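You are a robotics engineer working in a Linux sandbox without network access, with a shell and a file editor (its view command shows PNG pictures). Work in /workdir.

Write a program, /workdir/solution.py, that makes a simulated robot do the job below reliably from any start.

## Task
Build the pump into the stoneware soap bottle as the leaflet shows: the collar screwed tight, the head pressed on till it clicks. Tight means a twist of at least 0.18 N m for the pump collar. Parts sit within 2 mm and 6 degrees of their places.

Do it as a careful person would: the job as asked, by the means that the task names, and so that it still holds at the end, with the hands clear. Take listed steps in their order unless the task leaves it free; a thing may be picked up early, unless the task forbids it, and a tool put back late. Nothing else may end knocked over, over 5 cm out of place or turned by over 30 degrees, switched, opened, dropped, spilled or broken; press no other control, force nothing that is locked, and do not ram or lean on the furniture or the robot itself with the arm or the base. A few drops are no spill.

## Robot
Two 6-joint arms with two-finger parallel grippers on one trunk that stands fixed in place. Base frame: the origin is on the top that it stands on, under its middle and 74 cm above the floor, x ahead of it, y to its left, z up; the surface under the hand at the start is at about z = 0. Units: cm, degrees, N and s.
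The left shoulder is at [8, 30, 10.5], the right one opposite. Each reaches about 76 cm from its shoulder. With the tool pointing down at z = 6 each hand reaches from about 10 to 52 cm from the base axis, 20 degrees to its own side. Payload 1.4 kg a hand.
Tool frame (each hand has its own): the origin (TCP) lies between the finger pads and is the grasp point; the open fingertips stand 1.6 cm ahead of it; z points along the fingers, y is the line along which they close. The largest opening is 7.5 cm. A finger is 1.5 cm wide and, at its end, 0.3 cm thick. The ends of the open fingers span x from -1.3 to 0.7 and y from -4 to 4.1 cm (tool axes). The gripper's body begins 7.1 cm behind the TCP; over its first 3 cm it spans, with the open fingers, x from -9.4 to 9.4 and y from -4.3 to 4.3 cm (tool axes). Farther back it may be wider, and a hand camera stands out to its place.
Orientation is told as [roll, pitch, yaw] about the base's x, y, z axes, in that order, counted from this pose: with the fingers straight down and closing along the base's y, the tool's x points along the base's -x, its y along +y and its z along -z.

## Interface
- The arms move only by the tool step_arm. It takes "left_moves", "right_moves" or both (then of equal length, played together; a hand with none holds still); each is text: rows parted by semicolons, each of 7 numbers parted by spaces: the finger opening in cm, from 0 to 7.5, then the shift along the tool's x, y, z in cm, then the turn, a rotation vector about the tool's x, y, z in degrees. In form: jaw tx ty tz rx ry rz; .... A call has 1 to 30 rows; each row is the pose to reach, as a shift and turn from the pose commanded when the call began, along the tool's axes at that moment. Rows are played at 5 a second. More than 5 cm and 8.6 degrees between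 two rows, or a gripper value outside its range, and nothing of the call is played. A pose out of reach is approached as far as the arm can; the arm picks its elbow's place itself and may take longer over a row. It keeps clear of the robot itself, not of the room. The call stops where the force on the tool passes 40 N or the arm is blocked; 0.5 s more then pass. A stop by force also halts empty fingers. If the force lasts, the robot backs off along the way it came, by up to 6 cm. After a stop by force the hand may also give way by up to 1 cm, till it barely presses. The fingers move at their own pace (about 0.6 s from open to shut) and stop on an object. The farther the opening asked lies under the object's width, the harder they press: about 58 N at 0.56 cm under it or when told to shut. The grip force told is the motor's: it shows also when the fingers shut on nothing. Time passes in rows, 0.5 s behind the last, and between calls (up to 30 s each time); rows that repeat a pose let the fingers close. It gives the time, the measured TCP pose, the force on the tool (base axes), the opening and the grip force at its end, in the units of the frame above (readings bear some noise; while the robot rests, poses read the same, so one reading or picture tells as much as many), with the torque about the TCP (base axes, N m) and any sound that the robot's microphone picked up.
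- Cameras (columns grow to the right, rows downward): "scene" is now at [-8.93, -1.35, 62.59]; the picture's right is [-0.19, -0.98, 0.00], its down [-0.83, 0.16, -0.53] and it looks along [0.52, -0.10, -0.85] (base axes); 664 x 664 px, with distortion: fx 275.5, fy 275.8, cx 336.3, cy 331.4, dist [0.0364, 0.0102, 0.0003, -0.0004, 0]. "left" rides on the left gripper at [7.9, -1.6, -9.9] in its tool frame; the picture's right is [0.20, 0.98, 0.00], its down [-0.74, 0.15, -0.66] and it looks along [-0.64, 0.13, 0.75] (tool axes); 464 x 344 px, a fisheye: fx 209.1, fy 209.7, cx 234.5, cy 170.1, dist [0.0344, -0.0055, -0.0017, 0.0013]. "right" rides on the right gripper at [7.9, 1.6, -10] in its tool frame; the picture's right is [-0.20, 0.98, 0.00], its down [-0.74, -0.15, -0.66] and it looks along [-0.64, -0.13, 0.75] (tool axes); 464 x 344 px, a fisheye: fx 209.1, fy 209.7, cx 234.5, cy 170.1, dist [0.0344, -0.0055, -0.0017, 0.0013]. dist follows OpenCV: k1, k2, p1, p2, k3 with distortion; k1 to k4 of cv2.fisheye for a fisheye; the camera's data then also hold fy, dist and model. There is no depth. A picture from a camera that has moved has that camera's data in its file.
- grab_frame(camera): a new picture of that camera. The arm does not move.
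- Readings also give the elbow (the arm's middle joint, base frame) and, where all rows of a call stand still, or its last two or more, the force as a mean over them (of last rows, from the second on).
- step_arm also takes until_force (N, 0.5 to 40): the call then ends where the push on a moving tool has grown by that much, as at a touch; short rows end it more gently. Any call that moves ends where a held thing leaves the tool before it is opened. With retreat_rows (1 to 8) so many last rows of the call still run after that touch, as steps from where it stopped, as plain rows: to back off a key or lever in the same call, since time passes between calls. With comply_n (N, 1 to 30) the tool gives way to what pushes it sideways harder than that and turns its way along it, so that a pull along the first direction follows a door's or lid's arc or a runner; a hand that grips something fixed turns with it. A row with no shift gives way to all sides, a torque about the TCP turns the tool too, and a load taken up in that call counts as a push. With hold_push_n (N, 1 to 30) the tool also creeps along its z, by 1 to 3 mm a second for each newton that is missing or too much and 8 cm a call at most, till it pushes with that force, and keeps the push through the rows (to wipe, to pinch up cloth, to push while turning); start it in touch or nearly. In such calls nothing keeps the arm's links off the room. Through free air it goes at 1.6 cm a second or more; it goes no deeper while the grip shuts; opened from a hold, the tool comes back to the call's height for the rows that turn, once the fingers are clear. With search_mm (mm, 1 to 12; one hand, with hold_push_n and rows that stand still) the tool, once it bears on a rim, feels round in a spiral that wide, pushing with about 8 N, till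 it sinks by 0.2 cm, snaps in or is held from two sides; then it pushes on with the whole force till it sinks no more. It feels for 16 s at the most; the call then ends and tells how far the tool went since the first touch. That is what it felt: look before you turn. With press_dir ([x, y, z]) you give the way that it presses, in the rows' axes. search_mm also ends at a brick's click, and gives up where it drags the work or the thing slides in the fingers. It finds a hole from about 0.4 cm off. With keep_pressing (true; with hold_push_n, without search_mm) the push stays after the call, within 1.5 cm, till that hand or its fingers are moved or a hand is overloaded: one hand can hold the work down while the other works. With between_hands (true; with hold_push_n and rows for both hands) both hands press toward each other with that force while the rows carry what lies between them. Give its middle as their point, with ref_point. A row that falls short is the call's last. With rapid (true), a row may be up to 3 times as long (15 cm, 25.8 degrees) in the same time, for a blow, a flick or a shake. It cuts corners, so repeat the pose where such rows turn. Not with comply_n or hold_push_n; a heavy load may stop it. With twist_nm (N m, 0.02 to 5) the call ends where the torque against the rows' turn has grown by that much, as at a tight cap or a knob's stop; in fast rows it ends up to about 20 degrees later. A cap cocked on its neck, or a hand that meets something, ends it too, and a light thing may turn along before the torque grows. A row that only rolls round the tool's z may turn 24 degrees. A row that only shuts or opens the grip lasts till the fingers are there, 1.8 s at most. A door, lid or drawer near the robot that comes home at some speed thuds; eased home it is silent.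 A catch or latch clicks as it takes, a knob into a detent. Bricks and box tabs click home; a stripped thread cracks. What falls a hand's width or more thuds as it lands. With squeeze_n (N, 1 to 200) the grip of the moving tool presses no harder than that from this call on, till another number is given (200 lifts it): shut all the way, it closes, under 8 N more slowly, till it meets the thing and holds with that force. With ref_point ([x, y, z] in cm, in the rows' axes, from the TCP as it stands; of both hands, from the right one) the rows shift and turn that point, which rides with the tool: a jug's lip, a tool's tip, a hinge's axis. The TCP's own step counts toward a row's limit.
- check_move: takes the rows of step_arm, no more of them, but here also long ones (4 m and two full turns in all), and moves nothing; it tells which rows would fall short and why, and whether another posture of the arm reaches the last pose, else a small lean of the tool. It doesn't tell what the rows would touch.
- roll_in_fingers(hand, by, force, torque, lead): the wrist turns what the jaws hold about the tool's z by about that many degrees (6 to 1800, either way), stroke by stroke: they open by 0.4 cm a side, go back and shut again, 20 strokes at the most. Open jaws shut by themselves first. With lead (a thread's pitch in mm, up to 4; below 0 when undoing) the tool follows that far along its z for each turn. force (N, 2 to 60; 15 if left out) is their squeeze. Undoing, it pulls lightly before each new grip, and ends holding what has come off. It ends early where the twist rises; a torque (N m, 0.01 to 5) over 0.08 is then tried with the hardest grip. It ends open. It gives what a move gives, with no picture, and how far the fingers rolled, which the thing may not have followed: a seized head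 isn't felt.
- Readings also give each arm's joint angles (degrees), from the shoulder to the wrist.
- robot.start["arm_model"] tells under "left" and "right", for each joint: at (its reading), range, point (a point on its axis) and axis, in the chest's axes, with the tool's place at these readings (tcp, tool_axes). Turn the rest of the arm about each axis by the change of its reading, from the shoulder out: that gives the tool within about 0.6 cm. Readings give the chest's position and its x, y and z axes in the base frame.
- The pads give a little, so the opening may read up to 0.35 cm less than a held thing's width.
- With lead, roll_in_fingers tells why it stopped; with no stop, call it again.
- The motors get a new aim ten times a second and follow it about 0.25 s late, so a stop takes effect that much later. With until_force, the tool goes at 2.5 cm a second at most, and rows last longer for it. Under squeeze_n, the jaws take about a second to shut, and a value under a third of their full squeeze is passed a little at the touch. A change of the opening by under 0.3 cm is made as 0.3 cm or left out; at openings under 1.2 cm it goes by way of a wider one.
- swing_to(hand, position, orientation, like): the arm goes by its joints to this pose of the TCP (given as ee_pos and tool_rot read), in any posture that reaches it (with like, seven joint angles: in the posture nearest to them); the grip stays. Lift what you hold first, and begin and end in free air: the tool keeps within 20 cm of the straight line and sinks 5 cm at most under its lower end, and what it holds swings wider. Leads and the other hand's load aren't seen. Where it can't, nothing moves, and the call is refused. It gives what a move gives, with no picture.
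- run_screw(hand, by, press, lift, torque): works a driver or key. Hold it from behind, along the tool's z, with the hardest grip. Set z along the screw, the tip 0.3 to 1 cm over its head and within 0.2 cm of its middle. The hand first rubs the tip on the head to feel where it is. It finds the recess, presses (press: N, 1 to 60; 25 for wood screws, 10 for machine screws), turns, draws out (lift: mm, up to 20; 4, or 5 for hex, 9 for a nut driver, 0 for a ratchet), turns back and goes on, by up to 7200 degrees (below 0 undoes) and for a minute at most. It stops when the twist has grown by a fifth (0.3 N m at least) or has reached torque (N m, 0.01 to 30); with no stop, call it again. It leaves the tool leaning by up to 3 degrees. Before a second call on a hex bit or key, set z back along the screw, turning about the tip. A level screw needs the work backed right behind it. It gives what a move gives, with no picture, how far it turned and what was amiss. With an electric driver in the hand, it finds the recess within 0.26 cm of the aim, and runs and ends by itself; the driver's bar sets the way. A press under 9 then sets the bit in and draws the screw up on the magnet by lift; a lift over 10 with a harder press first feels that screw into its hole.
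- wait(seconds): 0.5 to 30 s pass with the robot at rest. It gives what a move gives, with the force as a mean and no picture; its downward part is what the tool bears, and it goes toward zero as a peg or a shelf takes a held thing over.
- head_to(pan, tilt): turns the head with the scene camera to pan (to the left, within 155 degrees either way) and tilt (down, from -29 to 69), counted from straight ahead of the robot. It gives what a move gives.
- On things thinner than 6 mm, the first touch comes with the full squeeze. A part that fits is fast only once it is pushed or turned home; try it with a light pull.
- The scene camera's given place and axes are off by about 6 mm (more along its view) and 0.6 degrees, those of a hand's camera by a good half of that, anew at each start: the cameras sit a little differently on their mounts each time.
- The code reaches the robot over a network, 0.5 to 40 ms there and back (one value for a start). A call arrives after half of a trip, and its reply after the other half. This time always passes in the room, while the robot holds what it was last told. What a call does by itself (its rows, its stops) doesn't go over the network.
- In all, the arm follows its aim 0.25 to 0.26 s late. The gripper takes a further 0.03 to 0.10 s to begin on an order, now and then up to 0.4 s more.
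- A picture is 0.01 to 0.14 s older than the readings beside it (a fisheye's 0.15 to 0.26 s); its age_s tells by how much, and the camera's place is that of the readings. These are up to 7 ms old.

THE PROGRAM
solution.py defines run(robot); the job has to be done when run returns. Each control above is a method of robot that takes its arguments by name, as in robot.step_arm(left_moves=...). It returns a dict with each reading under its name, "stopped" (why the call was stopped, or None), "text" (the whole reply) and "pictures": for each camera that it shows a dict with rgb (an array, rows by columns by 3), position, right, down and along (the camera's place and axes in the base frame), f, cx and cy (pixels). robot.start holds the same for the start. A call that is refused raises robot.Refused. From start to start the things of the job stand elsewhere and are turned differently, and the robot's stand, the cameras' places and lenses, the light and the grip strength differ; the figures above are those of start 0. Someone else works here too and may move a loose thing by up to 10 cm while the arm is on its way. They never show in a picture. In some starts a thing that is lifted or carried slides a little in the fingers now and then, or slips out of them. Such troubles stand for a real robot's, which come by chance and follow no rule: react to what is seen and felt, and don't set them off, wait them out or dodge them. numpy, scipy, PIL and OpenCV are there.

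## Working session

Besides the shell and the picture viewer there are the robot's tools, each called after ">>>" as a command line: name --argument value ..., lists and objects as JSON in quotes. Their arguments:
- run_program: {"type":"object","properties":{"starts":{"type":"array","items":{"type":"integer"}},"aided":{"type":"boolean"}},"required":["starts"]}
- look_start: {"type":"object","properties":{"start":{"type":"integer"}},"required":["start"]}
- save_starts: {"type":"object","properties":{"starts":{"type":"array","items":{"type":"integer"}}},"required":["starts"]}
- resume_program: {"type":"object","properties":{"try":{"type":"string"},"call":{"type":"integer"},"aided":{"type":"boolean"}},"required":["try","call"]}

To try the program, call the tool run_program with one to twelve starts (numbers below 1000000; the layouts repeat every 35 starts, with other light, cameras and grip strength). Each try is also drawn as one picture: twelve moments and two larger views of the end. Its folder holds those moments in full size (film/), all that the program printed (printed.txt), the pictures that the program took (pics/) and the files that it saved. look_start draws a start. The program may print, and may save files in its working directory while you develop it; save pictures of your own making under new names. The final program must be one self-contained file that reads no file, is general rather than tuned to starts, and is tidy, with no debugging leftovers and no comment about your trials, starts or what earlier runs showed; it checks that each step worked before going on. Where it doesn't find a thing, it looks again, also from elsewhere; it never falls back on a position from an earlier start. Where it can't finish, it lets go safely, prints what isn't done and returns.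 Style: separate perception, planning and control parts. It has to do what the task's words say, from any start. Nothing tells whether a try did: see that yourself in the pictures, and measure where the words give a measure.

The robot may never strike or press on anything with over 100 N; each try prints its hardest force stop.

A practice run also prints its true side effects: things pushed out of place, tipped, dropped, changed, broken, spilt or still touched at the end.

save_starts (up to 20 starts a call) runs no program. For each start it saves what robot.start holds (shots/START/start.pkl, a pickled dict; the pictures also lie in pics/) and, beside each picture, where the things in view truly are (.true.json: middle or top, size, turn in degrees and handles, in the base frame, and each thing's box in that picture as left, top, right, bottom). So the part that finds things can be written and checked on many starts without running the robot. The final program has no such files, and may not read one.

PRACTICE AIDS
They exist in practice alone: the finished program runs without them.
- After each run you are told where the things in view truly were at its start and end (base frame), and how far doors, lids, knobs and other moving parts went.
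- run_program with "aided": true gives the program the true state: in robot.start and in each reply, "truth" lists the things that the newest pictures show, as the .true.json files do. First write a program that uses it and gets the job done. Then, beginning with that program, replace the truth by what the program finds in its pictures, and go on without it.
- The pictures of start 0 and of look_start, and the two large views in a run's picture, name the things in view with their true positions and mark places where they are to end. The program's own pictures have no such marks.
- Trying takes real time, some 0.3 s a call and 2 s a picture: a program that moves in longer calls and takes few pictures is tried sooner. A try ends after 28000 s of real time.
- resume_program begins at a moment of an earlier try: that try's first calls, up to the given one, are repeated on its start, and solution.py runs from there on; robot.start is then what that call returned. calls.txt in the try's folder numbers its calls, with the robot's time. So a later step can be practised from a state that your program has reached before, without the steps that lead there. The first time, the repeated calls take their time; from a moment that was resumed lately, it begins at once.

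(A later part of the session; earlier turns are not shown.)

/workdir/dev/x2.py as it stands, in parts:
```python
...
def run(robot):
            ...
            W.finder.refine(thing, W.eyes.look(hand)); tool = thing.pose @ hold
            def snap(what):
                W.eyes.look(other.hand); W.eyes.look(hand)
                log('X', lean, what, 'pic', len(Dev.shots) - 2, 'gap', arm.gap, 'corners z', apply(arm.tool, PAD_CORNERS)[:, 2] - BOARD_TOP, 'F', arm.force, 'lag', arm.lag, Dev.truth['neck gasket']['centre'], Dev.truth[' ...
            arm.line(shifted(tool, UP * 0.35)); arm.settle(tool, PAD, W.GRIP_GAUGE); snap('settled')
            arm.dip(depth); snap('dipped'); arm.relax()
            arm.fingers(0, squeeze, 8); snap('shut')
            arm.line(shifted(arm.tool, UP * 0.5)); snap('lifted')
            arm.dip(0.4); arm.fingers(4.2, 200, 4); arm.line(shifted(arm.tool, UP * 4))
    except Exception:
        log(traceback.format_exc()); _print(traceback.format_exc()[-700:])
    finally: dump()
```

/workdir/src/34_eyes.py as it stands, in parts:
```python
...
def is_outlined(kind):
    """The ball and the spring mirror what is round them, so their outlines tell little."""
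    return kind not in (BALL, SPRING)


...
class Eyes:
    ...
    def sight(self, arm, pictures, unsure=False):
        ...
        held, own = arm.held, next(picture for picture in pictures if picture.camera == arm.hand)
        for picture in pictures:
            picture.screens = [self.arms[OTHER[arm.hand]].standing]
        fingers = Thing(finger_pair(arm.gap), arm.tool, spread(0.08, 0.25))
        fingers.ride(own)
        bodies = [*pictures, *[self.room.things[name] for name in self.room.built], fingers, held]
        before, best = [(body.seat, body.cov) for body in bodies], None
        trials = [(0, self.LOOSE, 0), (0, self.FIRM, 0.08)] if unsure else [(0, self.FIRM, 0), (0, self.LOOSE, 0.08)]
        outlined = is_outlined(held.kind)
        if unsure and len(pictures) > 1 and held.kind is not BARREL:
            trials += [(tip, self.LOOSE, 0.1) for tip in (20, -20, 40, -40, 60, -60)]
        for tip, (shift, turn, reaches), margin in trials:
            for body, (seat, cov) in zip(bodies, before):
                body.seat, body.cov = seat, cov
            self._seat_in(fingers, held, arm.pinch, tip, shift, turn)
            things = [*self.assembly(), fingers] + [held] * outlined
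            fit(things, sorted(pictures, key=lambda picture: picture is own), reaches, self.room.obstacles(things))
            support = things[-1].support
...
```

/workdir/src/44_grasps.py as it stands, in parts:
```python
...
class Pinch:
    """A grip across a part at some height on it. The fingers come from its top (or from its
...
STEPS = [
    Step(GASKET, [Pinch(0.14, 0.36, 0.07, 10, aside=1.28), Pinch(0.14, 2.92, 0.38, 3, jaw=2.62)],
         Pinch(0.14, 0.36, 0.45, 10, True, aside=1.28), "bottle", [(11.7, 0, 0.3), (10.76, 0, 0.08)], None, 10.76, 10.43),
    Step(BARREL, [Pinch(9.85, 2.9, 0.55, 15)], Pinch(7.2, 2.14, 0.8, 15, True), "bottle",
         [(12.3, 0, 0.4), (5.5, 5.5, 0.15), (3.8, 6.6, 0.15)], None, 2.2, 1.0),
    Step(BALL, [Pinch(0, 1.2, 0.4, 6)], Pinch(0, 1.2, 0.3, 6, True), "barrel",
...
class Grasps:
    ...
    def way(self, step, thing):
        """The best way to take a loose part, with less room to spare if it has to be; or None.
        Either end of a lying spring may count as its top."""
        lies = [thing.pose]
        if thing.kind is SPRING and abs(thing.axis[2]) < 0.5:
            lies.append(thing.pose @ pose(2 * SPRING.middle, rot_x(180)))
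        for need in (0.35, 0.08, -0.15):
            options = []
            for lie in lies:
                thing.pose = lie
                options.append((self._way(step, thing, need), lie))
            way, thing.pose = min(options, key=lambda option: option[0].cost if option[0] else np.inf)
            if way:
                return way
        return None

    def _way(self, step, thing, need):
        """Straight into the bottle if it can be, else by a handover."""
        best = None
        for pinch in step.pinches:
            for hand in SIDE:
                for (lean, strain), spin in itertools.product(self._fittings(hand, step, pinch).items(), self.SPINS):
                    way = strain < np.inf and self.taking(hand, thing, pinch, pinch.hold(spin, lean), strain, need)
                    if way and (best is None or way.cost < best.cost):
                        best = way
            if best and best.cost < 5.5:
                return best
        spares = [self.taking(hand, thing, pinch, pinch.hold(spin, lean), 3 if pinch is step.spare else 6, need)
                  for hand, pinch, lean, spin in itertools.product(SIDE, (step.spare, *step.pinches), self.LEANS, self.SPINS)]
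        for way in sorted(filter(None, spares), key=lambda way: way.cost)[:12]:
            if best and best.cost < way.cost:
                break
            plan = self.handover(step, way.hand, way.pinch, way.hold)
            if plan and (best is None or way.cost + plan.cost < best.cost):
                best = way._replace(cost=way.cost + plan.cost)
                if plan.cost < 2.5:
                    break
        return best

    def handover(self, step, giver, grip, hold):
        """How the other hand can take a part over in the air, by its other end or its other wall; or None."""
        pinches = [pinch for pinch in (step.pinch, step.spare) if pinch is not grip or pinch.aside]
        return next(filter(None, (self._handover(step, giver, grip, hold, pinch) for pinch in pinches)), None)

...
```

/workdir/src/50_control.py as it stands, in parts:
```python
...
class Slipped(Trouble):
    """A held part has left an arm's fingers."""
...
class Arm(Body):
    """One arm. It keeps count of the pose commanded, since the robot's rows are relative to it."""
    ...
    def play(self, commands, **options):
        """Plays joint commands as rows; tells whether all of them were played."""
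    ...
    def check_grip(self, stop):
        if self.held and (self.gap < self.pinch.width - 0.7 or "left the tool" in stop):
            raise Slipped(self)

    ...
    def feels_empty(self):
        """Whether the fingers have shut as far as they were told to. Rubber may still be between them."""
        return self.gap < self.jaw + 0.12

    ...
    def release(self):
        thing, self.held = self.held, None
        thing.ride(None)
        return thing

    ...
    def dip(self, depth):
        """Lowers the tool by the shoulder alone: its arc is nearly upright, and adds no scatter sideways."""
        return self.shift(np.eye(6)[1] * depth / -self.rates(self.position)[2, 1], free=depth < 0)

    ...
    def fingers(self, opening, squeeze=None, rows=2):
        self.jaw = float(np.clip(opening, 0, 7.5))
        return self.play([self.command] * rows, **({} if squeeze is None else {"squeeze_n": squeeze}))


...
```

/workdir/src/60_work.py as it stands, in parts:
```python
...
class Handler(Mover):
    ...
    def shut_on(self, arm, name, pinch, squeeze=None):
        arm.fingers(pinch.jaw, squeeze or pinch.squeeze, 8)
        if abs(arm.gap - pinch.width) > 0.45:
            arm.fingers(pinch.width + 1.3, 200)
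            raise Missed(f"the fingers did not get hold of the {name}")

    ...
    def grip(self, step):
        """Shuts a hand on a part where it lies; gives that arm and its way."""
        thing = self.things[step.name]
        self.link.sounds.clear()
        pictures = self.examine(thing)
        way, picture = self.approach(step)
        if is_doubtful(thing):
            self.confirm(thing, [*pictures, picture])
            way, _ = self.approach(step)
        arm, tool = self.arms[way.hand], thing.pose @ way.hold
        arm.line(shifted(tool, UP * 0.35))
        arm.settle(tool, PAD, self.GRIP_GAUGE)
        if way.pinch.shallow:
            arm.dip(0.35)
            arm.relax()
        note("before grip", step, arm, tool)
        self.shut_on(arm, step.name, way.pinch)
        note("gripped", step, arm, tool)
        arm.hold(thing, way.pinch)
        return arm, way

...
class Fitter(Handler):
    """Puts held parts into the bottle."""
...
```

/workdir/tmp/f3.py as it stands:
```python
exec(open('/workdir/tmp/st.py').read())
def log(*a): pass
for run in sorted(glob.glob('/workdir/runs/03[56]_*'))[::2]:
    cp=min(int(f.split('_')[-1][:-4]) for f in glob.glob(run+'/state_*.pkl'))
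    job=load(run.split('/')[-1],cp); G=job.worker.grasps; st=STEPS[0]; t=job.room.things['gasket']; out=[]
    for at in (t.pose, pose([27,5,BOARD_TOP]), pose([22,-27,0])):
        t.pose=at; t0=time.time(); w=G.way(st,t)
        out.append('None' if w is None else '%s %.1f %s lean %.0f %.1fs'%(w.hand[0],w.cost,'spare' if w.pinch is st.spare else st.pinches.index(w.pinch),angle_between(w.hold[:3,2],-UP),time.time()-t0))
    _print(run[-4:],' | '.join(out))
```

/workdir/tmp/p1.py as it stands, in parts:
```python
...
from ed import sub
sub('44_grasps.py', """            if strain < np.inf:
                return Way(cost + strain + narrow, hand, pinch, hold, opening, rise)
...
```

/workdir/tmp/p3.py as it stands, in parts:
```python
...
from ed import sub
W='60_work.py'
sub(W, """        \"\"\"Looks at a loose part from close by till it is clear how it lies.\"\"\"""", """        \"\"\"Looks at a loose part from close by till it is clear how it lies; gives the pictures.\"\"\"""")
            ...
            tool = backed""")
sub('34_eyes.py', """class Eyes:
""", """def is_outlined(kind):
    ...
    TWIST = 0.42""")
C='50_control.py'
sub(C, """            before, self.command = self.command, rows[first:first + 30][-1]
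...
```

View /workdir/tmp/v.png

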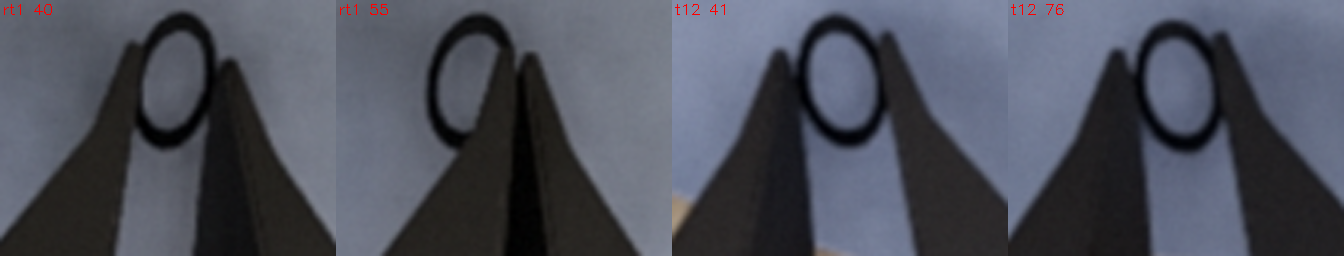

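```bash
cd /workdir; cat > tmp/e1.py <<'E'
import sys; sys.path.insert(0,'tmp'); from ed import sub
sub('44_grasps.py','Pinch(0.14, 0.36, 0.07, 10, aside=1.28)','Pinch(0.14, 0.36, 0.07, 3, aside=1.24)')
sub('44_grasps.py','Pinch(0.14, 0.36, 0.45, 10, True, aside=1.28)','Pinch(0.14, 0.36, 0.45, 3, True, aside=1.24)')
sub('44_grasps.py','''        for need in (0.35, 0.08, -0.15):
''','''        for need, detour in ((0.35, np.inf), (0.08, np.inf), (0.35, 20), (-0.15, 20)):
''')
sub('44_grasps.py','self._way(step, thing, need), lie','self._way(step, thing, need, detour), lie')
sub('44_grasps.py','''    def _way(self, step, thing, need):
        """Straight into the bottle if it can be, else by a handover."""
''','''    def _way(self, step, thing, need, detour):
        """Straight into the bottle if it can be, else by a handover, or at the cost of a detour by another spot."""
''')
sub('44_grasps.py','''            if plan and (best is None or way.cost + plan.cost < best.cost):
                best = way._replace(cost=way.cost + plan.cost)
                if plan.cost < 2.5:
                    break
''','''            further = plan.cost if plan else detour
            if way.cost + further < (best.cost if best else np.inf):
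                best = way._replace(cost=way.cost + further)
                if further < 2.5:
                    break
''')
sub('60_work.py','''        arm.fingers(pinch.jaw, squeeze or pinch.squeeze, 8)
        if abs(arm.gap - pinch.width) > 0.45:
''','''        if pinch.width < 0.6:  # something so thin would be met with the full squeeze
            arm.fingers(pinch.width, 200, 6)
        arm.fingers(pinch.jaw, squeeze or pinch.squeeze, 8)
        if abs(arm.gap - pinch.width) > min(0.45, 0.8 * pinch.width):
''')
sub('60_work.py','arm.dip(0.35)','arm.dip(0.4)')
sub('50_control.py','(self.gap < self.pinch.width - 0.7 or','(self.gap < max(0.07, self.pinch.width - 0.7) or')
sub('50_control.py','return self.gap < self.jaw + 0.12','return self.gap < self.jaw + 0.07')
sub('34_eyes.py','''        outlined = is_outlined(held.kind)
''','''        outlined = is_outlined(held.kind) and not arm.pinch.aside  # pinched by its wall, a ring is out of shape
''')
E
python3 tmp/e1.py; python3 tmp/f3.py | head -4; cat > dev/f1.py <<'E'

# practice only: drops each listed part once on its way to the bottle
DROPS = {'gasket': 0.9, 'barrel': 0.3, 'ball': 0.8, 'spring': 0.3}
_rng = np.random.default_rng(int(time.time() * 1000) % 100000 + os.getpid())
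_todo = {n for n, p in DROPS.items() if _rng.uniform() < p}
_follow = Arm.follow
def follow(self, path, pace=2.5, hold=1, **kw):
    if self.held is not None and self.held.kind.name in _todo and pace == 2.8:
        name = self.held.kind.name; _todo.discard(name)
        share = _rng.uniform(0.02, 0.8); mid = self.angles + share * (path[0] - self.angles)
        _follow(self, [mid], pace, 0)
        self.jaw = self.pinch.width + 1; part = self.release()
        self.play([self.command] * 3)
        log('DROPPED', name, part.position); self.jaw = 0.0 if name != 'gasket' else 2.62; self.play([self.command] * 3)
        self.held = part; raise Slipped(self)
    return _follow(self, path, pace, hold, **kw)
Arm.follow = follow
del STEPS[4:]
Fitter.on_stem = lambda self, thing: False
E
sh dev/build.sh dev/harness.py dev/f1.py
```

```text
t108 r 0.2 1 lean 15 2.4s | r 2.9 0 lean 15 0.7s | None
t123 r 0.2 1 lean 15 2.6s | r 2.8 0 lean 15 4.1s | None
t129 r 0.2 1 lean 15 2.9s | l 1.8 0 lean 23 0.9s | r 1.6 0 lean 23 1.0s
t135 r 0.3 1 lean 23 2.0s | r 2.5 0 lean 23 0.7s | r 2.7 1 lean 30 11.7s
```

>>> run_program --starts '[141,146,147,152,157,108,135,123]' --aided true

```text
start 141: the program ran to its end; ended at 584 s after 335 calls; force stops 0; side effects: none; picture: runs/041_start141/film.png
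truly, at the start (base frame, cm): stoneware bottle middle [30.0, 2.7, 6.4], turned -34.0 degrees; neck gasket middle [22.9, 7.9, 2.3], turned -90.0 degrees; pump barrel middle [22.5, 18.9, 2.2], turned -87.0 degrees; valve ball middle [22.3, -7.6, 2.9], turned -90.0 degrees; pump spring middle [38.3, 16.6, 2.3], turned -81.0 degrees; pump piston middle [22.3, -0.7, 3.0], turned 64.0 degrees; pump collar middle [26.4, -22.0, 1.5], turned -12.0 degrees; pump head middle [14.1, 10.1, 2.3], turned -48.0 degrees; soap pump leaflet middle [59.4, 7.7, 13.3], turned -93.0 degrees; blue work board middle [28.3, 0.3, 2.4], turned -90.0 degrees; salts carton middle [49.5, 60.5, 1.0], turned -175.0 degrees; nail brush middle [61.0, 60.5, 1.1], turned 170.0 degrees; lavender soap middle [49.0, 68.5, 1.1], turned 175.0 degrees
truly, at the end (base frame, cm): stoneware bottle middle [30.0, 2.7, 6.4], turned -34.0 degrees; neck gasket middle [30.0, 2.7, 11.8], turned 53.0 degrees; pump barrel middle [29.9, 2.7, 7.6], turned -10.0 degrees; valve ball middle [30.0, 2.7, 8.8], turned -153.0 degrees; pump spring middle [29.9, 2.8, 10.6], turned 90.0 degrees; pump piston middle [22.3, -0.7, 3.0], turned 64.0 degrees; pump collar middle [26.4, -22.0, 1.5], turned -12.0 degrees; pump head middle [14.1, 10.1, 2.3], turned -48.0 degrees; blue work board middle [28.3, 0.3, 2.4], turned -90.0 degrees; soap pump leaflet middle [59.4, 7.7, 13.3], turned -93.0 degrees; salts carton middle [49.5, 60.5, 1.0], turned -175.0 degrees
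the gasket has slipped out of the fingers
the ball has slipped out of the fingers
the spring has slipped out of the fingers
The pump is built.

start 146: the program ran to its end; ended at 435 s after 290 calls; force stops 0; side effects: none; picture: runs/041_start146/film.png
truly, at the start (base frame, cm): stoneware bottle middle [39.9, 3.7, 6.4], turned 167.0 degrees; neck gasket middle [25.2, 4.0, 2.3], turned -82.0 degrees; pump barrel middle [34.2, -19.6, 2.3], turned 23.0 degrees; valve ball middle [26.8, -11.4, 2.9], turned -82.0 degrees; pump spring middle [37.2, 15.0, 2.3], turned 34.0 degrees; pump piston middle [30.2, -9.6, 3.0], turned -31.0 degrees; pump collar middle [27.9, 15.1, 2.7], turned 129.0 degrees; pump head middle [25.6, -24.1, 2.3], turned 61.0 degrees; soap pump leaflet middle [59.9, -11.4, 13.3], turned -91.0 degrees; salts carton middle [54.5, 50.5, 1.0], turned -175.0 degrees; blue work board middle [31.6, -2.7, 2.4], turned -82.0 degrees; lavender soap middle [54.0, 58.5, 1.1], turned 175.0 degrees; nail brush middle [66.0, 50.5, 1.1], turned 170.0 degrees; gift box leaflet middle [35.1, 65.0, 13.3], turned 90.0 degrees; upper deck middle [18.5, 60.0, 1.0], turned -90.0 degrees; boat funnel middle [9.5, 53.5, 2.2], turned -90.0 degrees
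truly, at the end (base frame, cm): stoneware bottle middle [39.9, 3.8, 6.4], turned 168.0 degrees; neck gasket middle [39.8, 3.8, 11.8], turned -146.0 degrees; pump barrel middle [39.9, 3.8, 7.6], turned 88.0 degrees; valve ball middle [39.9, 3.8, 8.8], turned -160.0 degrees; pump spring middle [39.9, 3.8, 10.6], turned 93.0 degrees; pump piston middle [29.8, -9.4, 3.0], turned -31.0 degrees; pump collar middle [27.9, 15.3, 2.7], turned 128.0 degrees; pump head middle [25.0, -23.9, 2.3], turned 60.0 degrees; upper deck middle [18.5, 60.0, 1.0], turned -90.0 degrees; blue work board middle [31.4, -2.5, 2.4], turned -83.0 degrees; gift box leaflet middle [35.1, 65.0, 13.3], turned 90.0 degrees; salts carton middle [54.5, 50.5, 1.0], turned -175.0 degrees; soap pump leaflet middle [59.9, -11.4, 13.3], turned -91.0 degrees; lavender soap middle [54.0, 58.5, 1.1], turned 175.0 degrees
The pump is built.

start 147: the program ran to its end; ended at 708 s after 431 calls; force stops 1, the hardest at 40 N; side effects: none; picture: runs/041_start147/film.png
truly, at the start (base frame, cm): stoneware bottle middle [37.9, 10.7, 6.4], turned -3.0 degrees; neck gasket middle [27.5, 19.5, 2.3], turned -90.0 degrees; pump barrel middle [46.1, -6.8, 2.2], turned -96.0 degrees; pump spring middle [17.5, 12.5, 1.1], turned -93.0 degrees; pump piston middle [32.8, 16.9, 3.0], turned -162.0 degrees; pump collar middle [32.9, 24.4, 2.7], turned -127.0 degrees; pump head middle [21.3, 19.8, 2.3], turned -108.0 degrees; blue work board middle [33.0, 12.0, 2.4], turned -90.0 degrees; soap pump leaflet middle [59.3, 17.5, 13.3], turned -90.0 degrees
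truly, at the end (base frame, cm): stoneware bottle middle [37.9, 10.7, 6.4], turned -3.0 degrees; neck gasket middle [44.1, 21.8, 1.4], turned -104.0 degrees; pump barrel middle [38.0, 10.6, 7.3], turned 79.0 degrees; valve ball middle [37.9, 10.6, 8.5], turned -164.0 degrees; pump spring middle [37.9, 10.6, 10.3], turned 113.0 degrees; pump piston middle [32.8, 16.9, 3.0], turned -162.0 degrees; pump collar middle [32.9, 24.4, 2.7], turned -127.0 degrees; pump head middle [21.3, 19.8, 2.3], turned -108.0 degrees; blue work board middle [33.0, 12.0, 2.4], turned -90.0 degrees; soap pump leaflet middle [59.3, 17.5, 13.3], turned -90.0 degrees
the gasket has slipped out of the fingers
the fingers did not get hold of the gasket
the gasket has slipped out of the fingers
the fingers did not get hold of the gasket
the ball has slipped out of the fingers
the spring has slipped out of the fingers
The pump is built.

start 152: the program ran to its end; ended at 1396 s after 656 calls; force stops 0; side effects: none; picture: runs/041_start152/film.png
truly, at the start (base frame, cm): stoneware bottle middle [29.0, -8.0, 6.4], turned -90.0 degrees; neck gasket middle [22.5, -0.5, 2.3], turned -90.0 degrees; pump barrel middle [43.6, -6.3, 1.5], turned -149.0 degrees; valve ball middle [22.0, -16.0, 2.9], turned -90.0 degrees; pump spring middle [14.8, -2.7, 2.3], turned -52.0 degrees; pump piston middle [34.5, -15.5, 3.0], turned -90.0 degrees; pump collar middle [16.7, 5.0, 2.7], turned -92.0 degrees; pump head middle [25.5, 6.9, 2.3], turned 76.0 degrees; salts carton middle [49.5, 50.5, 1.0], turned -175.0 degrees; soap pump leaflet middle [57.6, -9.4, 13.3], turned -93.0 degrees; blue work board middle [28.0, -8.0, 2.4], turned -90.0 degrees; nail brush middle [61.0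, 50.5, 1.1], turned 170.0 degrees; lavender soap middle [49.0, 58.5, 1.1], turned 175.0 degrees; gift box leaflet middle [30.1, 65.0, 13.3], turned 90.0 degrees; balm tin middle [60.5, 58.5, 1.0], turned 90.0 degrees; upper deck middle [13.5, 60.0, 1.0], turned -90.0 degrees
truly, at the end (base frame, cm): stoneware bottle middle [29.0, -8.0, 6.4], turned -90.0 degrees; neck gasket middle [26.4, 6.2, 1.4], turned -84.0 degrees; pump barrel middle [43.6, -6.3, 1.5], turned -149.0 degrees; valve ball middle [22.0, -16.0, 2.9], turned -90.0 degrees; pump spring middle [14.8, -2.7, 2.3], turned -52.0 degrees; pump piston middle [34.5, -15.5, 3.0], turned -90.0 degrees; pump collar middle [16.7, 5.0, 2.7], turned -92.0 degrees; pump head middle [25.7, 7.7, 2.0], turned 101.0 degrees; blue work board middle [28.0, -8.0, 2.4], turned -90.0 degrees; salts carton middle [49.5, 50.5, 1.0], turned -175.0 degrees; gift box leaflet middle [30.1, 65.0, 13.3], turned 90.0 degrees; soap pump leaflet middle [57.6, -9.4, 13.3], turned -93.0 degrees; lavender soap middle [49.0, 58.5, 1.1], turned 175.0 degrees; nail brush middle [61.0, 50.5, 1.1], turned 170.0 degrees
the gasket has slipped out of the fingers
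the gasket is not where it was seen
no hand can get at the gasket
no hand can get at the gasket
no hand can get at the gasket
the gasket is not where it was seen
the fingers did not get hold of the gasket
the gasket is not where it was seen
the gasket is not where it was seen
the gasket is not where it was seen
the gasket is not where it was seen
the fingers did not get hold of the gasket
no hand can get at the gasket
the fingers did not get hold of the gasket
the gasket has not come up with the fingers
the gasket could not be fitted
Not done: gasket, barrel, ball, spring

start 157: the program ran to its end; ended at 501 s after 322 calls; force stops 0; side effects: none; picture: runs/041_start157/film.png
truly, at the start (base frame, cm): stoneware bottle middle [36.9, 3.8, 6.4], turned 9.0 degrees; neck gasket middle [28.9, 8.0, 2.3], turned -96.0 degrees; pump barrel middle [18.2, 4.3, 1.5], turned 138.0 degrees; pump spring middle [42.6, -1.5, 2.3], turned -124.0 degrees; pump piston middle [29.6, -4.8, 3.0], turned 25.0 degrees; pump collar middle [44.5, -10.8, 2.7], turned -150.0 degrees; pump head middle [21.7, -8.0, 2.3], turned -97.0 degrees; blue work board middle [33.5, 0.0, 2.4], turned -96.0 degrees; salts carton middle [54.5, 55.5, 1.0], turned -175.0 degrees; soap pump leaflet middle [62.3, -3.8, 13.3], turned -89.0 degrees; lavender soap middle [54.0, 63.5, 1.1], turned 175.0 degrees; nail brush middle [66.0, 55.5, 1.1], turned 170.0 degrees; gift box leaflet middle [35.1, 70.0, 13.3], turned 90.0 degrees; upper deck middle [18.5, 65.0, 1.0], turned -90.0 degrees; boat funnel middle [9.5, 58.5, 2.2], turned -90.0 degrees; balm tin middle [65.5, 63.5, 1.0], turned 90.0 degrees
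truly, at the end (base frame, cm): stoneware bottle middle [36.9, 3.7, 6.4], turned 10.0 degrees; neck gasket middle [37.0, 3.7, 11.8], turned 178.0 degrees; pump barrel middle [36.9, 3.7, 7.6], turned 173.0 degrees; pump spring middle [37.0, 3.7, 10.6], turned 152.0 degrees; pump piston middle [29.6, -4.8, 3.0], turned 25.0 degrees; pump collar middle [44.5, -10.8, 2.7], turned -150.0 degrees; pump head middle [21.7, -8.0, 2.3], turned -97.0 degrees; blue work board middle [33.5, -0.1, 2.4], turned -96.0 degrees; upper deck middle [18.5, 65.0, 1.0], turned -90.0 degrees; gift box leaflet middle [35.1, 70.0, 13.3], turned 90.0 degrees; salts carton middle [54.5, 55.5, 1.0], turned -175.0 degrees
the gasket has slipped out of the fingers
the ball has slipped out of the fingers
The pump is built.

start 108: the program ran to its end; ended at 1056 s after 726 calls; force stops 0; side effects: none; picture: runs/041_start108/film.png
truly, at the start (base frame, cm): stoneware bottle middle [30.5, -13.8, 6.4], turned -137.0 degrees; neck gasket middle [22.5, -1.1, 2.3], turned -91.0 degrees; pump barrel middle [19.5, 8.3, 2.3], turned 153.0 degrees; valve ball middle [21.8, -16.6, 2.9], turned -91.0 degrees; pump spring middle [40.2, 3.3, 2.3], turned 56.0 degrees; pump piston middle [27.3, 1.7, 3.0], turned -179.0 degrees; pump collar middle [12.1, -2.4, 2.0], turned 164.0 degrees; pump head middle [45.5, -9.7, 1.1], turned -9.0 degrees; salts carton middle [49.5, 50.5, 1.0], turned -175.0 degrees; blue work board middle [27.9, -8.7, 2.4], turned -91.0 degrees; soap pump leaflet middle [56.2, -3.2, 13.3], turned -88.0 degrees; nail brush middle [61.0, 50.5, 1.1], turned 170.0 degrees; lavender soap middle [49.0, 58.5, 1.1], turned 175.0 degrees; gift box leaflet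 middle [30.1, 65.0, 13.3], turned 90.0 degrees; balm tin middle [60.5, 58.5, 1.0], turned 90.0 degrees; upper deck middle [13.5, 60.0, 1.0], turned -90.0 degrees
truly, at the end (base frame, cm): stoneware bottle middle [31.3, -14.5, 6.4], turned -142.0 degrees; neck gasket middle [31.3, -14.5, 11.8], turned -10.0 degrees; pump barrel middle [31.4, -14.5, 7.6], turned -17.0 degrees; valve ball middle [31.4, -14.6, 8.8], turned 136.0 degrees; pump spring middle [31.4, -14.6, 10.6], turned 93.0 degrees; pump piston middle [27.4, 1.7, 3.0], turned -179.0 degrees; pump collar middle [12.1, -2.4, 2.0], turned 164.0 degrees; pump head middle [45.5, -9.7, 1.1], turned -9.0 degrees; blue work board middle [27.9, -8.7, 2.4], turned -91.0 degrees; salts carton middle [49.5, 50.5, 1.0], turned -175.0 degrees; gift box leaflet middle [30.1, 65.0, 13.3], turned 90.0 degrees; upper deck middle [13.5, 60.0, 1.0], turned -90.0 degrees; lavender soap middle [49.0, 58.5, 1.1], turned 175.0 degrees; soap pump leaflet middle [56.2, -3.2, 13.3], turned -88.0 degrees; nail brush middle [61.0, 50.5, 1.1], turned 170.0 degrees
the gasket has slipped out of the fingers
the fingers did not get hold of the gasket
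the fingers did not get hold of the gasket
the fingers did not get hold of the gasket
the fingers did not get hold of the gasket
the gasket has slipped out of the fingers
the barrel can't be lined up with the bottle
the barrel can't be lined up with the bottle
the ball has slipped out of the fingers
the spring has slipped out of the fingers
The pump is built.

start 135: the program ran to its end; ended at 746 s after 434 calls; force stops 0; side effects: none; picture: runs/041_start135/film.png
truly, at the start (base frame, cm): stoneware bottle middle [38.3, -6.2, 6.4], turned -131.0 degrees; neck gasket middle [27.1, -0.2, 2.3], turned -89.0 degrees; pump barrel middle [21.4, 2.1, 2.4], turned -98.0 degrees; valve ball middle [26.8, -15.6, 2.9], turned -89.0 degrees; pump spring middle [30.2, 10.6, 2.3], turned -31.0 degrees; pump piston middle [31.6, -2.6, 3.0], turned 175.0 degrees; pump collar middle [45.8, -5.4, 2.7], turned -169.0 degrees; pump head middle [22.2, -16.6, 2.3], turned 11.0 degrees; blue work board middle [32.7, -7.5, 2.4], turned -89.0 degrees; salts carton middle [54.5, 55.5, 1.0], turned -175.0 degrees; soap pump leaflet middle [63.9, -6.9, 13.3], turned -92.0 degrees; lavender soap middle [54.0, 63.5, 1.1], turned 175.0 degrees; nail brush middle [66.0, 55.5, 1.1], turned 170.0 degrees; gift box leaflet middle [35.1, 70.0, 13.3], turned 90.0 degrees; balm tin middle [65.5, 63.5, 1.0], turned 90.0 degrees
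truly, at the end (base frame, cm): stoneware bottle middle [38.3, -6.2, 6.4], turned -131.0 degrees; neck gasket middle [38.2, -6.2, 11.8], turned 16.0 degrees; pump barrel middle [38.2, -6.2, 7.6], turned 76.0 degrees; pump spring middle [38.3, -6.1, 10.6], turned -131.0 degrees; pump piston middle [31.6, -2.6, 3.0], turned 175.0 degrees; pump collar middle [45.8, -5.4, 2.7], turned -169.0 degrees; pump head middle [22.2, -16.6, 2.3], turned 11.0 degrees; blue work board middle [32.7, -7.5, 2.4], turned -89.0 degrees; gift box leaflet middle [35.1, 70.0, 13.3], turned 90.0 degrees; salts carton middle [54.5, 55.5, 1.0], turned -175.0 degrees
the gasket has slipped out of the fingers
the barrel has slipped out of the fingers
the ball has slipped out of the fingers
the spring has slipped out of the fingers
the fingers did not get hold of the spring
the spring is not where it was seen
The pump is built.

start 123: the program ran to its end; ended at 623 s after 424 calls; force stops 0; side effects: none; picture: runs/041_start123/film.png
truly, at the start (base frame, cm): stoneware bottle middle [38.1, -4.9, 6.4], turned 67.0 degrees; neck gasket middle [25.7, -1.3, 2.3], turned -84.0 degrees; pump barrel middle [46.2, -25.4, 2.2], turned -178.0 degrees; valve ball middle [26.7, -16.8, 2.9], turned -84.0 degrees; pump spring middle [29.0, 7.4, 2.3], turned 66.0 degrees; pump piston middle [30.5, -18.7, 3.0], turned 16.0 degrees; pump collar middle [21.0, -17.6, 2.7], turned -108.0 degrees; pump head middle [33.4, -28.3, 1.3], turned 128.0 degrees; blue work board middle [31.9, -8.2, 2.4], turned -84.0 degrees; salts carton middle [54.5, 50.5, 1.0], turned -175.0 degrees; soap pump leaflet middle [63.4, -13.5, 13.3], turned -87.0 degrees; lavender soap middle [54.0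, 58.5, 1.1], turned 175.0 degrees; nail brush middle [66.0, 50.5, 1.1], turned 170.0 degrees; gift box leaflet middle [35.1, 65.0, 13.3], turned 90.0 degrees; upper deck middle [18.5, 60.0, 1.0], turned -90.0 degrees; balm tin middle [65.5, 58.5, 1.0], turned 90.0 degrees
truly, at the end (base frame, cm): stoneware bottle middle [38.2, -4.9, 6.4], turned 67.0 degrees; neck gasket middle [38.2, -4.9, 11.8], turned 157.0 degrees; pump barrel middle [38.2, -4.9, 7.6], turned 104.0 degrees; pump spring middle [38.2, -4.9, 10.6], turned 88.0 degrees; pump piston middle [30.5, -18.7, 3.0], turned 16.0 degrees; pump collar middle [21.0, -17.6, 2.7], turned -108.0 degrees; pump head middle [33.4, -28.3, 1.3], turned 128.0 degrees; blue work board middle [31.9, -8.2, 2.4], turned -84.0 degrees; upper deck middle [18.5, 60.0, 1.0], turned -90.0 degrees; gift box leaflet middle [35.1, 65.0, 13.3], turned 90.0 degrees; salts carton middle [54.5, 50.5, 1.0], turned -175.0 degrees; soap pump leaflet middle [63.4, -13.5, 13.3], turned -87.0 degrees; lavender soap middle [54.0, 58.5, 1.1], turned 175.0 degrees
the gasket has slipped out of the fingers
the barrel has slipped out of the fingers
The pump is built.
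```

```bash
cd /workdir && wc -l src/*.py && cat dev/build.sh && cat dev/f1.py && cat dev/harness.py && ls
```

```text
   179 src/10_geometry.py
   196 src/20_shapes.py
   253 src/30_vision.py
    93 src/31_kinds.py
   107 src/32_calibration.py
   240 src/34_eyes.py
   484 src/36_finder.py
   178 src/40_planning.py
    36 src/42_survey.py
   297 src/44_grasps.py
   285 src/50_control.py
   584 src/60_work.py
   208 src/70_job.py
  3140 total
#!/bin/sh
cd /workdir && cat src/*.py "$@" > solution.py && python3 -m py_compile solution.py

# practice only: drops each listed part once on its way to the bottle
DROPS = {'gasket': 0.9, 'barrel': 0.3, 'ball': 0.8, 'spring': 0.3}
_rng = np.random.default_rng(int(time.time() * 1000) % 100000 + os.getpid())
_todo = {n for n, p in DROPS.items() if _rng.uniform() < p}
_follow = Arm.follow
def follow(self, path, pace=2.5, hold=1, **kw):
    if self.held is not None and self.held.kind.name in _todo and pace == 2.8:
        name = self.held.kind.name; _todo.discard(name)
        share = _rng.uniform(0.02, 0.8); mid = self.angles + share * (path[0] - self.angles)
        _follow(self, [mid], pace, 0)
        self.jaw = self.pinch.width + 1; part = self.release()
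        self.play([self.command] * 3)
        log('DROPPED', name, part.position); self.jaw = 0.0 if name != 'gasket' else 2.62; self.play([self.command] * 3)
        self.held = part; raise Slipped(self)
    return _follow(self, path, pace, hold, **kw)
Arm.follow = follow
del STEPS[4:]
Fitter.on_stem = lambda self, thing: False


import pickle, time, traceback, os, io
np.set_printoptions(precision=2, suppress=True, linewidth=220)
NAMES = {'bottle': 'stoneware bottle', 'gasket': 'neck gasket', 'barrel': 'pump barrel', 'ball': 'valve ball', 'spring': 'pump spring',
         'piston': 'pump piston', 'collar': 'pump collar', 'head': 'pump head'}
KINDS = {k.name: k for k in (BOTTLE, GASKET, BARREL, BALL, SPRING, PISTON, COLLAR, HEAD)}
class Dev:
    truth = {}; shots = []; calls = 0; tag = None; t0 = time.time(); time = 0; worker = job = None; pictures = []; trace = []; fits = []; reply = None
_log = open('log.txt', 'w')
def log(*a): print('[%d %.0fs]' % (Dev.calls, Dev.time), *a, file=_log, flush=True)
_call = Link.call
def call(self, name, **kw):
    r = _call(self, name, **kw)
    if r is None: log('REFUSED', name, {k: v for k, v in kw.items() if 'moves' not in k}); return r
    Dev.calls += 1; Dev.time = r.get('time_s', Dev.time); Dev.reply = r
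    for t in r.get('truth', []): Dev.truth[t['name']] = dict(t, call=Dev.calls)
    odd = [l for l in r['text'].split('\n') if l and not l.startswith(('time_s', 'left', 'right', 'chest', 'head pan', 'stops so far')) or 'reach' in l]
    if name != 'grab_frame':
        if r['stopped'] or odd: log('NOTE', name, r['stopped'], odd)
        Dev.trace.append((Dev.calls, name, {h: (a.command, a.reading, a.force, a.moment, a.gap) for h, a in self.arms.items()}))
    return r
Link.call = call
_develop = Eyes.develop
def develop(self, camera, data):
    p = _develop(self, camera, data)
    p.index = len(Dev.shots); Dev.pictures = Dev.pictures[-30:] + [p]
    Dev.shots.append(dict(camera=camera, data={k: v for k, v in data.items() if k != 'rgb'}, png=cv2.imencode('.png', data['rgb'][..., ::-1])[1], pose=p.pose, cov=p.cov, tag=Dev.tag, call=Dev.calls,
        arms={h: dict(base=a.base, angles=a.angles, gap=a.gap, reading=a.reading, lag=a.lag, mount=a.calibration.mount, held=a.held and a.held.kind.name, grasp=a.held and a.held.seat) for h, a in self.arms.items()},
        truth=dict(Dev.truth), board=self.room.board.pose, things={n: t.pose for n, t in self.room.things.items()}, built=list(self.room.built), support=self.room.board.support * self.room.board.points))
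    return p
Eyes.develop = develop
def dump():
    pickle.dump(Dev.shots, open('shots.pkl', 'wb')); pickle.dump(dict(trace=Dev.trace, fits=Dev.fits), open('trace.pkl', 'wb'))
    log('real %.0f s cpu %.0f s, %d calls, %d pictures' % (time.time() - Dev.t0, time.process_time(), Dev.calls, len(Dev.shots)))
def to_world(room):
    B = Dev.truth['blue work board']
    return room.board.pose @ inverse(pose([*B['centre'][:2], 0], rot_z(B['yaw'] + 90)))
def true_centre(room, name): return apply(to_world(room), Dev.truth[NAMES[name]]['centre'])
def rel(name):
    """true centre of a part relative to the bottle's foot"""
    if NAMES[name] not in Dev.truth: return ''
    T, B = Dev.truth[NAMES[name]], Dev.truth[NAMES['bottle']]
    return 'TRUE %s origin %s tilt %s yaw %s (call %d) bottle %s tilt %s yaw %s' % (name, np.array(T['centre']) - B['centre'] + [0, 0, 5.2 - KINDS[name].middle[2]], T['tilt'], T['yaw'], T.get('call', 0), B['centre'], B['tilt'], B['yaw'])
def err(t):
    W = Dev.worker
    if NAMES.get(t.kind.name) not in Dev.truth or 'blue work board' not in Dev.truth: return ''
    T = Dev.truth[NAMES[t.kind.name]]
    return 'err %s%s' % (apply(t.pose, t.kind.middle) - true_centre(Dev.job.room, t.kind.name), ' T%.0f' % T['tilt'] if T['tilt'] > 1 else '')
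def note(what, *a):
    if what == 'measured':
        things, pictures = a
        Dev.fits.append(dict(things=[(t.kind.name, t.pose, t.cov) for t in things], pictures=[(p.index, p.pose) for p in pictures]))
        log('  measured #%d pics' % (len(Dev.fits) - 1), [p.index for p in pictures], *['| %s %.2f/%d t%.1f %s' % (t.kind.name, t.support, t.points, angle_between(t.axis, UP), err(t)) for t in things])
    elif what in ('before grip', 'gripped', 'lifted'):
        step, arm, tool = a
        log(what, step.name, 'pad off', apply(arm.tool, PAD) - apply(tool, PAD), 'gap', arm.gap, 'q', arm.angles.round(0), 'lag', arm.lag)
    elif what == 'gate':
        step, arm, goal, off = a
        log(what, step.name, 'off', off, 'turn', difference(arm.tool, goal)[3:], 'gap', arm.gap, rel(step.name))
    elif what in ('dipped', 'stroke'):
        step, arm, *rest = a
        log(what, step.name, np.array(rest), 'lag', arm.lag, rel(step.name))
    elif what == 'way':
        step, way = a
        log('WAY', step.name, 'cost %.1f' % way.cost, way.hand, 'spare' if way.pinch is step.spare else step.pinches.index(way.pinch), 'lean %.0f' % angle_between(way.hold[:3, 2], -UP), 'open', way.opening, 'cpu %.0f' % time.process_time())
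    elif what == 'found':
        name, m = a
        log('found', name, *(['NONE'] if m.pose is None else ['fit %.2f at' % m.fit, m.pose[:3, 3], 't%.0f' % angle_between(m.pose[:3, 2], UP), err(Thing(KINDS[name], m.pose))]))
    elif what == 'rival':
        name, m, t = a
        log('  rival', name, 'score %.2f fit %.2f t%.0f -> t%.0f support %.2f' % (m.score, m.fit, angle_between(m.pose[:3, 2], UP), angle_between(t.axis, UP), t.support))
    elif what == 'seat':
        log('SEAT', a[0].name, np.array(a[1:]), rel(a[0].name))
    elif what == 'inside':
        log('inside', a[0].name, 'pic', len(Dev.shots) - 1, np.array(a[1:]), rel(a[0].name))
    elif what == 'tighten':
        turn, twist, other, arm, holder, start = a
        log('  tighten turn %.1f twist %.3f holder %.3f' % (turn, twist, other), 'read %.1f' % -difference(arm.tool, start)[5], 'F', arm.force, holder.force, 'M', arm.moment, holder.moment)
    elif what == 'tightening':
        log('TIGHTENING', a[0], a[1][:3, 3], a[1][:3, 2])
    else: log(what, *[round(x, 2) if isinstance(x, float) else x for x in a])
_print = print
def print(*a, **k):
    _print(*a, **k)
    if 'file' not in k: log('SAYS', *a)
_build = Job.build
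def build(self, step):
    Dev.tag = step.name; Dev.worker = self.worker; checkpoint(step.name); _build(self, step)
Job.build = build
_screw = Screwer.screw
def screw(self, step):
    Dev.tag = 'screw'; checkpoint('screw'); _screw(self, step)
Screwer.screw = screw
_tighten = Screwer.tighten
def tighten(self, step):
    Dev.tag = 'tighten'; checkpoint('tighten'); return _tighten(self, step)
Screwer.tighten = tighten
_survey = Job.survey
def survey(self, arm):
    tag, Dev.tag = Dev.tag, 'survey'; r = _survey(self, arm); Dev.tag = tag; return r
Job.survey = survey
def run(robot):
    try:
        if robot.start.get('time_s', 0) > 1:
            job = restore(robot, RESUME)
            try:
                for step in STEPS:
                    if step.name in job.to_do: job.build(step)
            except Trouble as trouble: print(trouble)
            job.clear_away(); print('to do', job.to_do)
        else:
            for t in robot.start.get('truth', []): Dev.truth[t['name']] = dict(t, call=0)
            Dev.job = Job(robot); Dev.job.run()
    except Exception:
        log(traceback.format_exc()); _print(traceback.format_exc()[-700:])
    finally:
        for n in KINDS: log('END', rel(n))
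        dump()
SHARED = STEPS + [p for s in STEPS for p in (*s.pinches, s.spare)] + [BODY_PINCH]
class _P(pickle.Pickler):
    def persistent_id(s, o):
        if o is Dev.job.link.robot: return 'robot'
        if isinstance(o, (Step, Pinch)) and o in SHARED: return 'shared:%d' % SHARED.index(o)
        if isinstance(o, Backdrop): return 'none'
        if isinstance(o, Kind) and o.name in KINDS: return 'kind:' + o.name
        if isinstance(o, type) or callable(o) and hasattr(o, '__code__'):
            if globals().get(o.__name__) is o: return 'global:' + o.__name__
def checkpoint(name):
    f = io.BytesIO(); _P(f).dump((Dev.job, Dev.truth, Dev.calls, Dev.time)); open('state_%d.pkl' % Dev.calls, 'wb').write(f.getvalue()); log('CHECKPOINT', name, Dev.calls)
def restore(robot, path):
    class U(pickle.Unpickler):
        def persistent_load(s, i): return robot if i == 'robot' else None if i == 'none' else SHARED[int(i[7:])] if i.startswith('shared:') else KINDS[i[5:]] if i.startswith('kind:') else globals()[i[7:]]
    Dev.job, Dev.truth, Dev.calls, Dev.time = U(open(path, 'rb')).load(); Dev.worker = Dev.job.worker; Dev.job.finder.latest = {}
    log('restored', Dev.time, robot.start.get('time_s'))
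    return Dev.job
__pycache__
dev
pics
runs
shots
solution.py
src
start0
tmp
```

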